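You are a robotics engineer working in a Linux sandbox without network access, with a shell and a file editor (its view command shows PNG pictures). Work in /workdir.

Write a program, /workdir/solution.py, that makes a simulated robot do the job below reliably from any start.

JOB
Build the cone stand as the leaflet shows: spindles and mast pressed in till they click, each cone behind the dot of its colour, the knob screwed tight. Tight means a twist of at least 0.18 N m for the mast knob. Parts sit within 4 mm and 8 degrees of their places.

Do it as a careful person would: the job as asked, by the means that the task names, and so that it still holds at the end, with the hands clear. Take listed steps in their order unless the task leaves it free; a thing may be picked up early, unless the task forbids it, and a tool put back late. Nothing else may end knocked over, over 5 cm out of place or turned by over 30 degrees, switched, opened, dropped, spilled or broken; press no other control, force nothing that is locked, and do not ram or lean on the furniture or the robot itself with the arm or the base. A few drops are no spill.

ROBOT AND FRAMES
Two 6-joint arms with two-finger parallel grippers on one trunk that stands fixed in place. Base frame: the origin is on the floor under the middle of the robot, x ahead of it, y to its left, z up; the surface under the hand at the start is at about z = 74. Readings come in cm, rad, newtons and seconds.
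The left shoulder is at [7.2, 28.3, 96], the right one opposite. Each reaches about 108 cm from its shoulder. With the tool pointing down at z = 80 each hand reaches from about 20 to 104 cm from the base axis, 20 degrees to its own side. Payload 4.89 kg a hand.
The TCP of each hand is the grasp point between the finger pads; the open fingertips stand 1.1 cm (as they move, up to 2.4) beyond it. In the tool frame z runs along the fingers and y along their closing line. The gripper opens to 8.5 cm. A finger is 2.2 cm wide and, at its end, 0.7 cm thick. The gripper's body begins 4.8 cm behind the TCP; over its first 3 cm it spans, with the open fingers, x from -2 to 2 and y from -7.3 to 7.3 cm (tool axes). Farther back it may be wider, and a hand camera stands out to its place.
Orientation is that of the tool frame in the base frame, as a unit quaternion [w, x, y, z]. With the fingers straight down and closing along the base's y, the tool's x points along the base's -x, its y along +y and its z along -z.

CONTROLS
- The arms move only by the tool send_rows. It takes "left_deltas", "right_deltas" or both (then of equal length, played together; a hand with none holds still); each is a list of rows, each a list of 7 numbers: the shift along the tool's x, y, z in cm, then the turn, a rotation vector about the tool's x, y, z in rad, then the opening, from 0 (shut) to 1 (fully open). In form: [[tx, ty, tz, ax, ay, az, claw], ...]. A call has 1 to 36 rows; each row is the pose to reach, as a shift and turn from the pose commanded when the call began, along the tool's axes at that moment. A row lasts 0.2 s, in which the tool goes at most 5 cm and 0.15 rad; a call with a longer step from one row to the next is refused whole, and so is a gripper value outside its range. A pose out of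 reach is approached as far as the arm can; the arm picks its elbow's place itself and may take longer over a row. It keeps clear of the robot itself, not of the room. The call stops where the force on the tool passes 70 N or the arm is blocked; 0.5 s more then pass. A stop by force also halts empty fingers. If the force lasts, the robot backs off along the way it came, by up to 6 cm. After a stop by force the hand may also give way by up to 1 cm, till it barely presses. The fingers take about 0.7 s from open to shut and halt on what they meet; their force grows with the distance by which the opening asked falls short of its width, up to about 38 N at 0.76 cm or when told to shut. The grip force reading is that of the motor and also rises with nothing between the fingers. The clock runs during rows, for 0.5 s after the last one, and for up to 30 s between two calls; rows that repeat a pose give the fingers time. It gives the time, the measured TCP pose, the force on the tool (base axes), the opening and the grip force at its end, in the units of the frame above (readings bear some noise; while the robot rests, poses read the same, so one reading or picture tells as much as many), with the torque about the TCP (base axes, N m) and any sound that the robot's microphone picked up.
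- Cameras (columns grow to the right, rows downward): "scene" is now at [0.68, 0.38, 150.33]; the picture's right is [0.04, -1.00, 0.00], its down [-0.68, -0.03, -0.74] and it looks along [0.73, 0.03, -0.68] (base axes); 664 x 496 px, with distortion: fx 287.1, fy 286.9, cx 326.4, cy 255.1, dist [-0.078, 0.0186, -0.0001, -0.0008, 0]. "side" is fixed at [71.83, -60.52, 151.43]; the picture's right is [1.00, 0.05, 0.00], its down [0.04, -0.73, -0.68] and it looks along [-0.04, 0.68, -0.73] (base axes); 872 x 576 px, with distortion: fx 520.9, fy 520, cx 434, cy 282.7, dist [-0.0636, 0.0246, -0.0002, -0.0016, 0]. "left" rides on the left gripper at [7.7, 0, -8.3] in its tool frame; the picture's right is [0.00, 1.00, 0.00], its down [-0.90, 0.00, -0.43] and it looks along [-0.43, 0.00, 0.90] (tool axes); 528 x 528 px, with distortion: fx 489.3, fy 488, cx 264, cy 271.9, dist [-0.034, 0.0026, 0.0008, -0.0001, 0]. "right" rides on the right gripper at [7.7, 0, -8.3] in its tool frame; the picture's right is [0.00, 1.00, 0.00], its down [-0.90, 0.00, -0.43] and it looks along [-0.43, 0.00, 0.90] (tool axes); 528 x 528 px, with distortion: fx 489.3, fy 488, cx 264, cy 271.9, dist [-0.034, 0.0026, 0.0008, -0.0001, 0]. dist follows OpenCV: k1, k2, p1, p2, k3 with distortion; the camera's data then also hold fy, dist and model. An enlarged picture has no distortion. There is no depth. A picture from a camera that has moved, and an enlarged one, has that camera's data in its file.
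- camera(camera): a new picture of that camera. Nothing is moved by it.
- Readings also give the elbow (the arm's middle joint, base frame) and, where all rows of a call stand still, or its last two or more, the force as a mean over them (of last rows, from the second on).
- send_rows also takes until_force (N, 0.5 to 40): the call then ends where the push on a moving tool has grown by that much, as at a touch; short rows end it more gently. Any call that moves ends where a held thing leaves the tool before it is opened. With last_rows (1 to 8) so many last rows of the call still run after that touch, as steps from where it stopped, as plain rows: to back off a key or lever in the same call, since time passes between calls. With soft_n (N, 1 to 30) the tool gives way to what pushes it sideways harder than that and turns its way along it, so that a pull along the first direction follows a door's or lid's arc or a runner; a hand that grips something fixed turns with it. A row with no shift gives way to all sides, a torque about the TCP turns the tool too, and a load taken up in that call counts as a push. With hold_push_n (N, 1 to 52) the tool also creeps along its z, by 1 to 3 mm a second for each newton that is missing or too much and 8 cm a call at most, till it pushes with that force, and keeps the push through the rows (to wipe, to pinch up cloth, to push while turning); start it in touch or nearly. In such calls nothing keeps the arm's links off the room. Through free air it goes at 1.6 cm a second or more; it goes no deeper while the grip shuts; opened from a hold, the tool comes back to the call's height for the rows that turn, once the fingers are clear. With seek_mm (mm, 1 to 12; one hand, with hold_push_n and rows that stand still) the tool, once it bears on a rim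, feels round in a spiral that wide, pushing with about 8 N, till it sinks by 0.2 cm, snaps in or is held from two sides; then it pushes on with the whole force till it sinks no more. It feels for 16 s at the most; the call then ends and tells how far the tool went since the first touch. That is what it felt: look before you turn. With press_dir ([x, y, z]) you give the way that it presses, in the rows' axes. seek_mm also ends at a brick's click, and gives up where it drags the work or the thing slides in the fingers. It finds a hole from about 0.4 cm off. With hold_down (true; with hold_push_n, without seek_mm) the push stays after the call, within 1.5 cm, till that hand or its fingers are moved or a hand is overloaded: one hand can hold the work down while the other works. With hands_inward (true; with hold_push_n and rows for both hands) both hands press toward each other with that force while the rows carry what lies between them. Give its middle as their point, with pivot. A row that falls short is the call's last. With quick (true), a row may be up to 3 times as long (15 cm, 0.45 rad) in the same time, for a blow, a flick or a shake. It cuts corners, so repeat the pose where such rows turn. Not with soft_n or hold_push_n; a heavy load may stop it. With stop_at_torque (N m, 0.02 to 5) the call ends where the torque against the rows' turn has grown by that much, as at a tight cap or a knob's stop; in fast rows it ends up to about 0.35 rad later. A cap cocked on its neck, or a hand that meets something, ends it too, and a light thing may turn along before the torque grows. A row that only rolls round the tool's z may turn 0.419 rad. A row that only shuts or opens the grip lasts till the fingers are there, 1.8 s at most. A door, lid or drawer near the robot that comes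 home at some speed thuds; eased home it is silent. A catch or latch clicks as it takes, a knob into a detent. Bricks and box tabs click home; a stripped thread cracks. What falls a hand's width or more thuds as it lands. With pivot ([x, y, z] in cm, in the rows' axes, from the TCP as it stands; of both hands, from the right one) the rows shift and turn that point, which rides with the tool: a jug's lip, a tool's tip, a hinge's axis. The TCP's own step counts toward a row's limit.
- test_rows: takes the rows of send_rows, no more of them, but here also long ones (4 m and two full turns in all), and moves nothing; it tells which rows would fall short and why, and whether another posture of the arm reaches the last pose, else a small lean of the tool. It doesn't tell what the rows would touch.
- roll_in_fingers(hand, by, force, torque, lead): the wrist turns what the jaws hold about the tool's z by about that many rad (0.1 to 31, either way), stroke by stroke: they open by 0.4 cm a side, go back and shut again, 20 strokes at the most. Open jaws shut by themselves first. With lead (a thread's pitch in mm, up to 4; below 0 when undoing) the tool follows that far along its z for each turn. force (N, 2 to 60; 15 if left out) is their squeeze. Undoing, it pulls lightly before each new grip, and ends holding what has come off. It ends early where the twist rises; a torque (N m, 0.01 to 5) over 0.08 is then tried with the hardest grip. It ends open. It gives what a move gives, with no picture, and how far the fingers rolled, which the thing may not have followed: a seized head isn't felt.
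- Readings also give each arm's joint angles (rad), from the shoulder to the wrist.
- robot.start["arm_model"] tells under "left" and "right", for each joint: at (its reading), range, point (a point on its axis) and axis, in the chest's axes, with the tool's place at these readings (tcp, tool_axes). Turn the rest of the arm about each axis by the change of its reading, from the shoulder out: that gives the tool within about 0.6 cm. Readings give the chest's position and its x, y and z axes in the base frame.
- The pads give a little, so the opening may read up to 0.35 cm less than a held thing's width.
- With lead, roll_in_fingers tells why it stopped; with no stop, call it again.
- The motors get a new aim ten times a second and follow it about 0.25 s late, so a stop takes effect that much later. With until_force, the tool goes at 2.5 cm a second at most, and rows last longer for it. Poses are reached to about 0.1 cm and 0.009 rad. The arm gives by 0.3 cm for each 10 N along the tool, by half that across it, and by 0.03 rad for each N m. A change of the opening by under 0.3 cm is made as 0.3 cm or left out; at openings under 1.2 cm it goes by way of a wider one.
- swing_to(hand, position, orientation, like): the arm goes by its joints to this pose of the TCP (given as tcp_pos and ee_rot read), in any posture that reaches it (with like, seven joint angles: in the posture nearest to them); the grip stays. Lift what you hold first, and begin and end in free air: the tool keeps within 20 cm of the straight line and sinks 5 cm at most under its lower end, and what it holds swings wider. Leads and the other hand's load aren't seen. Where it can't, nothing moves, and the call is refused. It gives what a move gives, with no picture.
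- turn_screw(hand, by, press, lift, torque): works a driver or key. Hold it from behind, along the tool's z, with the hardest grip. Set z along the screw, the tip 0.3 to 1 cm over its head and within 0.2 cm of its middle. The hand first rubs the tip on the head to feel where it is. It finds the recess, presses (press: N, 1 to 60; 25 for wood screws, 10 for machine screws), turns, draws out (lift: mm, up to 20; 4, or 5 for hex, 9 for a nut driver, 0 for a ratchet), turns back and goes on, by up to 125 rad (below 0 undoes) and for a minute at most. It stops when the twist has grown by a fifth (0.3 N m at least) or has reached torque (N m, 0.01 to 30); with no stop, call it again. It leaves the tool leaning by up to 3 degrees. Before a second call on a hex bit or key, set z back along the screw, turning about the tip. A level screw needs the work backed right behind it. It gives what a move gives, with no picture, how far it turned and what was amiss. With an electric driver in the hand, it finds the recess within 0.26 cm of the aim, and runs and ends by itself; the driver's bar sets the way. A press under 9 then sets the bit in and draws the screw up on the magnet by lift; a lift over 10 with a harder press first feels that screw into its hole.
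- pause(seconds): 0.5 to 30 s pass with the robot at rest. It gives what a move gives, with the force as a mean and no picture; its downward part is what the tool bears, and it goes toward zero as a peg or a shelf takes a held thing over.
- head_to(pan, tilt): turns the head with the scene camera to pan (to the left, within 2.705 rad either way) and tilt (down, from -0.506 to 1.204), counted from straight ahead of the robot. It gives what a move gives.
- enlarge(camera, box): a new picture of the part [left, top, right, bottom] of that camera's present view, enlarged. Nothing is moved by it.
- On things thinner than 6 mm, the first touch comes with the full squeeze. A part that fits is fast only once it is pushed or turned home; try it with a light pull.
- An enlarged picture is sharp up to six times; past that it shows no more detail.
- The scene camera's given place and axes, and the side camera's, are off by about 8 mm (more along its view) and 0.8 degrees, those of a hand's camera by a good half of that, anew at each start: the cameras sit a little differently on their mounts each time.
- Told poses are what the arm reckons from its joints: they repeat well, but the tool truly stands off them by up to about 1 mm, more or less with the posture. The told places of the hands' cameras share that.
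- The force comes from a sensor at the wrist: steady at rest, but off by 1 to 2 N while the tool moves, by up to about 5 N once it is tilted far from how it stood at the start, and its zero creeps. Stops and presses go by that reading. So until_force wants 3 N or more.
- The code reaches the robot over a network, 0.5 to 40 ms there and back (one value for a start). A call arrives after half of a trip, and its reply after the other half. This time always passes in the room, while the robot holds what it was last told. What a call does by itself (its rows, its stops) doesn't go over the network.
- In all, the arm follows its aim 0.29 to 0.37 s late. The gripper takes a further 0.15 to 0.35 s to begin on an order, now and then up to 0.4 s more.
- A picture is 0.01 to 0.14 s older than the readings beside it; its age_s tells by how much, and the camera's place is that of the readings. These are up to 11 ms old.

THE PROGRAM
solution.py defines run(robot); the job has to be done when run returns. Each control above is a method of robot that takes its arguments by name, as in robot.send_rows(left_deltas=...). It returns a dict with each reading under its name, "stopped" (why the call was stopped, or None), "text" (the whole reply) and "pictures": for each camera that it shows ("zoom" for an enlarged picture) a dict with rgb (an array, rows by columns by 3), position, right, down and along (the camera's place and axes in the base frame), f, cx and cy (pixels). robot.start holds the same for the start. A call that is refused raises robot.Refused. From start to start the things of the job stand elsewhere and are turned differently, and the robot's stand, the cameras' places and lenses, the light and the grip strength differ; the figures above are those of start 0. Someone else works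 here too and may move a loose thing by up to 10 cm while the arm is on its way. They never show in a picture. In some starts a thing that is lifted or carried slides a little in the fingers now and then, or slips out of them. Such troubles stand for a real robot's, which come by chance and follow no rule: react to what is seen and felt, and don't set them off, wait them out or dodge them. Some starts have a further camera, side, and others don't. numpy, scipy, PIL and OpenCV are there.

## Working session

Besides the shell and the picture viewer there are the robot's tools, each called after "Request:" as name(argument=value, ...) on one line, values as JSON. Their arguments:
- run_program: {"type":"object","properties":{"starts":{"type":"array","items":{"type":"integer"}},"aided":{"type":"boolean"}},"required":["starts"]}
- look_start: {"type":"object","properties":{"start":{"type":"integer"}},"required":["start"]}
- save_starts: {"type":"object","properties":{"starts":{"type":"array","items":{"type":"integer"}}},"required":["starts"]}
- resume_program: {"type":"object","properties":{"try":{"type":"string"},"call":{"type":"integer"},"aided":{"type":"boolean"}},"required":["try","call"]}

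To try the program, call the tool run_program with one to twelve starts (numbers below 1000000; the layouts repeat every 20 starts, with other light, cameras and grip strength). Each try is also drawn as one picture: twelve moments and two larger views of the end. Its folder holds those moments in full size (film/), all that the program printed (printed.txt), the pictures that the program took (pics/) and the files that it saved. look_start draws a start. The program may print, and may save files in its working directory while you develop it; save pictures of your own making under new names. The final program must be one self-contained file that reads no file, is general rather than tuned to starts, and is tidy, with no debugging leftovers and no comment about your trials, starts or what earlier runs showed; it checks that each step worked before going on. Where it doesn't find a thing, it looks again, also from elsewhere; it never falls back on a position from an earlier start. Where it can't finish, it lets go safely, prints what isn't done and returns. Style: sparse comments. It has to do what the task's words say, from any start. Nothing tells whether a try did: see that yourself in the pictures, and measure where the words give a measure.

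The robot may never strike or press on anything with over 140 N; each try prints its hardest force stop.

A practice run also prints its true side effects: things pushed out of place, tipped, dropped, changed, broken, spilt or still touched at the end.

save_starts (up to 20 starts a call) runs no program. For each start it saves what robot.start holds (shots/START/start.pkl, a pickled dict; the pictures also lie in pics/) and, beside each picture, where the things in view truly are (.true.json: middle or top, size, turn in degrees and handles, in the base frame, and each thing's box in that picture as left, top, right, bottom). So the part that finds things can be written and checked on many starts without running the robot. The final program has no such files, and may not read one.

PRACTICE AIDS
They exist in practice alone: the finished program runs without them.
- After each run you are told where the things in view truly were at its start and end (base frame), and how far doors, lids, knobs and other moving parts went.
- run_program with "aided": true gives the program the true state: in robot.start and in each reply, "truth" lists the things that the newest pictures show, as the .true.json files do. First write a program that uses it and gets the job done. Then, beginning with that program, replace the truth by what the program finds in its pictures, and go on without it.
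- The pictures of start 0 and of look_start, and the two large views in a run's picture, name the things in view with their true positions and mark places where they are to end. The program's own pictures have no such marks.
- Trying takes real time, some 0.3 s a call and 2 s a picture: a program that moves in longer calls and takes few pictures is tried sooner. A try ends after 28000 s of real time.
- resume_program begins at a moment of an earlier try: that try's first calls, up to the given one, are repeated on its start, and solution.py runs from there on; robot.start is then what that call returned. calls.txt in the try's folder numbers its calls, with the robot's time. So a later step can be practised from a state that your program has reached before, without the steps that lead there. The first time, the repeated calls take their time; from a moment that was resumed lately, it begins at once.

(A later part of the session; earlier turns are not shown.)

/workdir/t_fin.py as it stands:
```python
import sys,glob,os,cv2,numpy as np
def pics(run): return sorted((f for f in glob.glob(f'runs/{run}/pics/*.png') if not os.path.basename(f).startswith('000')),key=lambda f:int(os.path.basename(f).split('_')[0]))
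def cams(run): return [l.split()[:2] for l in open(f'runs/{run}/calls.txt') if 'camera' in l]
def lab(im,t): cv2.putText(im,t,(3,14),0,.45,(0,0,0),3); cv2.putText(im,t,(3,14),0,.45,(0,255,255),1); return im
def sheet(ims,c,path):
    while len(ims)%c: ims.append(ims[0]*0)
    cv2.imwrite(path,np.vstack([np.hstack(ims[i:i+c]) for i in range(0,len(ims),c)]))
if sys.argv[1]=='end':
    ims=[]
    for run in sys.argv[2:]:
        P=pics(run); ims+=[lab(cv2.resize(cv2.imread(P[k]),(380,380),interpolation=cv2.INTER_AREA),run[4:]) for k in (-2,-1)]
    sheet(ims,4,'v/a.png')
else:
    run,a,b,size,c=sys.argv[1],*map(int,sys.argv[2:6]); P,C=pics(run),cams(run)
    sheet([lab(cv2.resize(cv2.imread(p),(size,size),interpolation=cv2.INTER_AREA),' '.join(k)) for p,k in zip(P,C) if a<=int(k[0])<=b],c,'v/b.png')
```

```bash
cd /workdir && cmp solution.py final_v12.py && echo same && python3 t_fin.py end 042_start112 042_start113 042_start114 042_start115 042_start116 042_start117; ls v/a.png; for d in runs/041_start1* runs/042_start1*; do echo "== $d"; cat $d/printed.txt; done
```

```text
same
v/a.png
== runs/041_start106
Trying again, since the spindle is not where it was.
The knob is tight at 0.24 N m.
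== runs/041_start107
Trying again, since the knob is not where it was.
The knob is tight at 0.27 N m.
== runs/041_start108
Trying again, since the cone holder is not between the fingers.
The knob is tight at 0.30 N m.
== runs/041_start109
The knob is tight at 0.24 N m.
== runs/041_start110
Trying again, since the knob is not where it was.
The knob is tight at 0.26 N m.
== runs/041_start111
The knob is tight at 0.28 N m.
== runs/042_start112
The knob is tight at 0.30 N m.
== runs/042_start113
The knob is tight at 0.24 N m.
== runs/042_start114
Trying again, since the cone holder is not where it was.
The knob is tight at 0.25 N m.
== runs/042_start115
The knob is tight at 0.25 N m.
== runs/042_start116
The knob is tight at 0.25 N m.
== runs/042_start117
The knob is tight at 0.26 N m.
```

View /workdir/v/a.png

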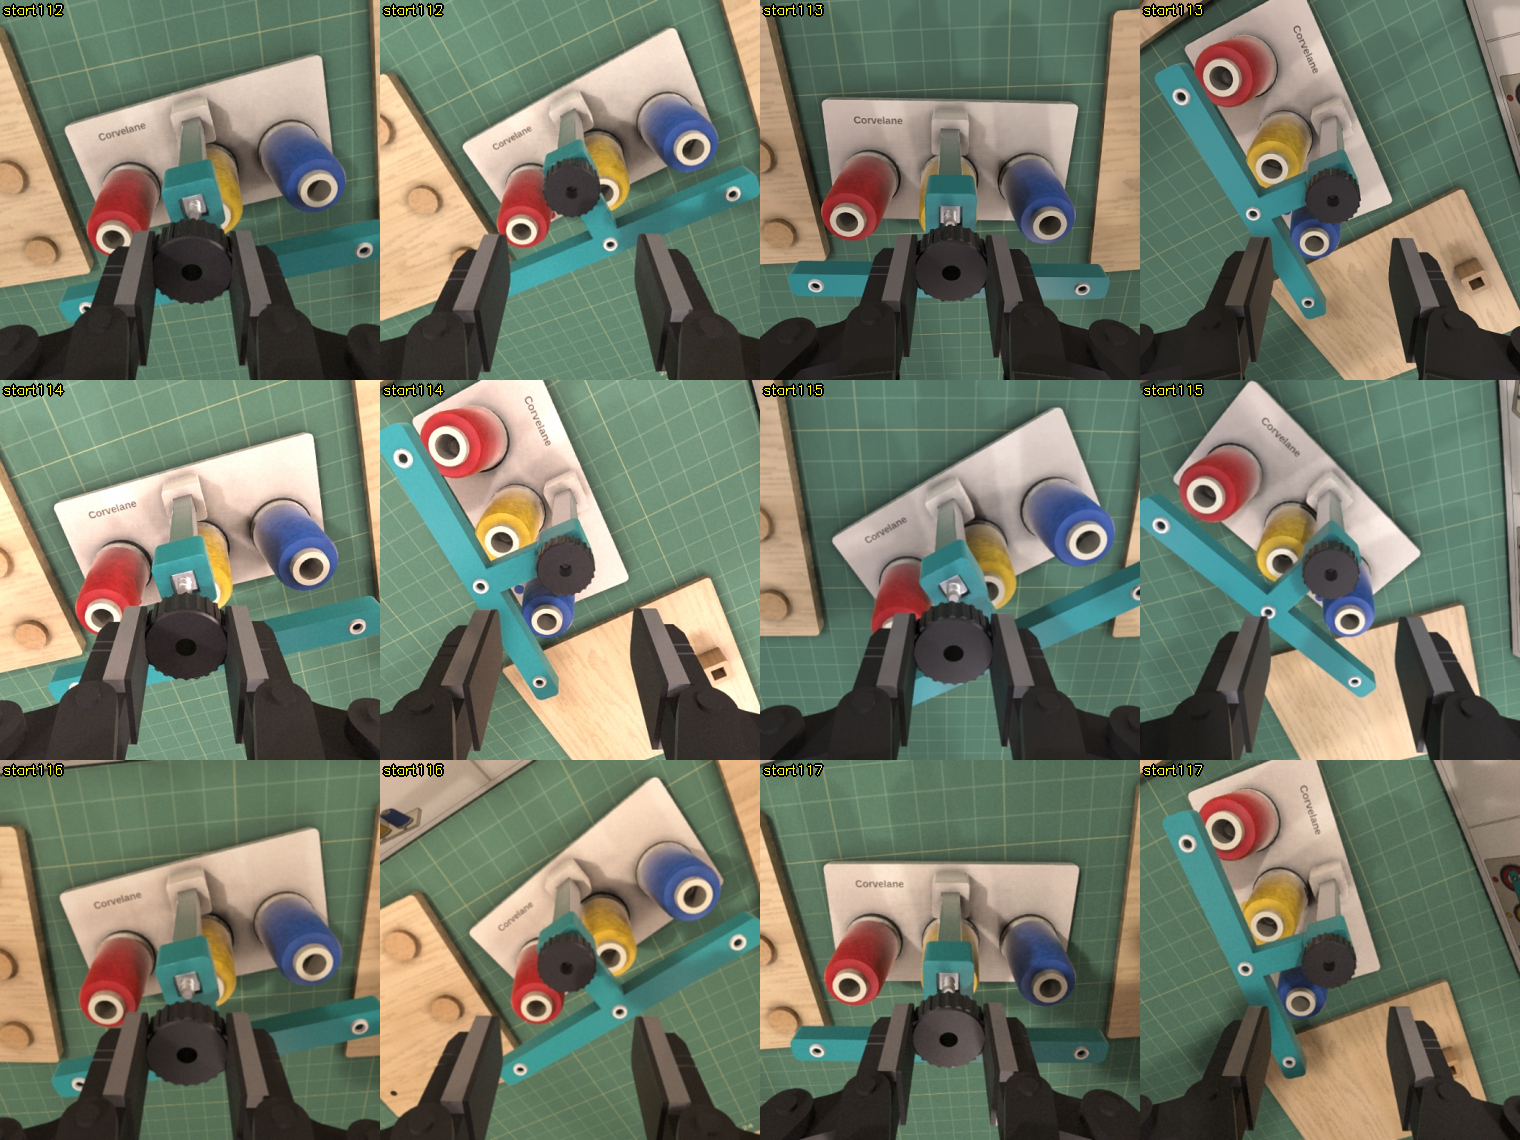

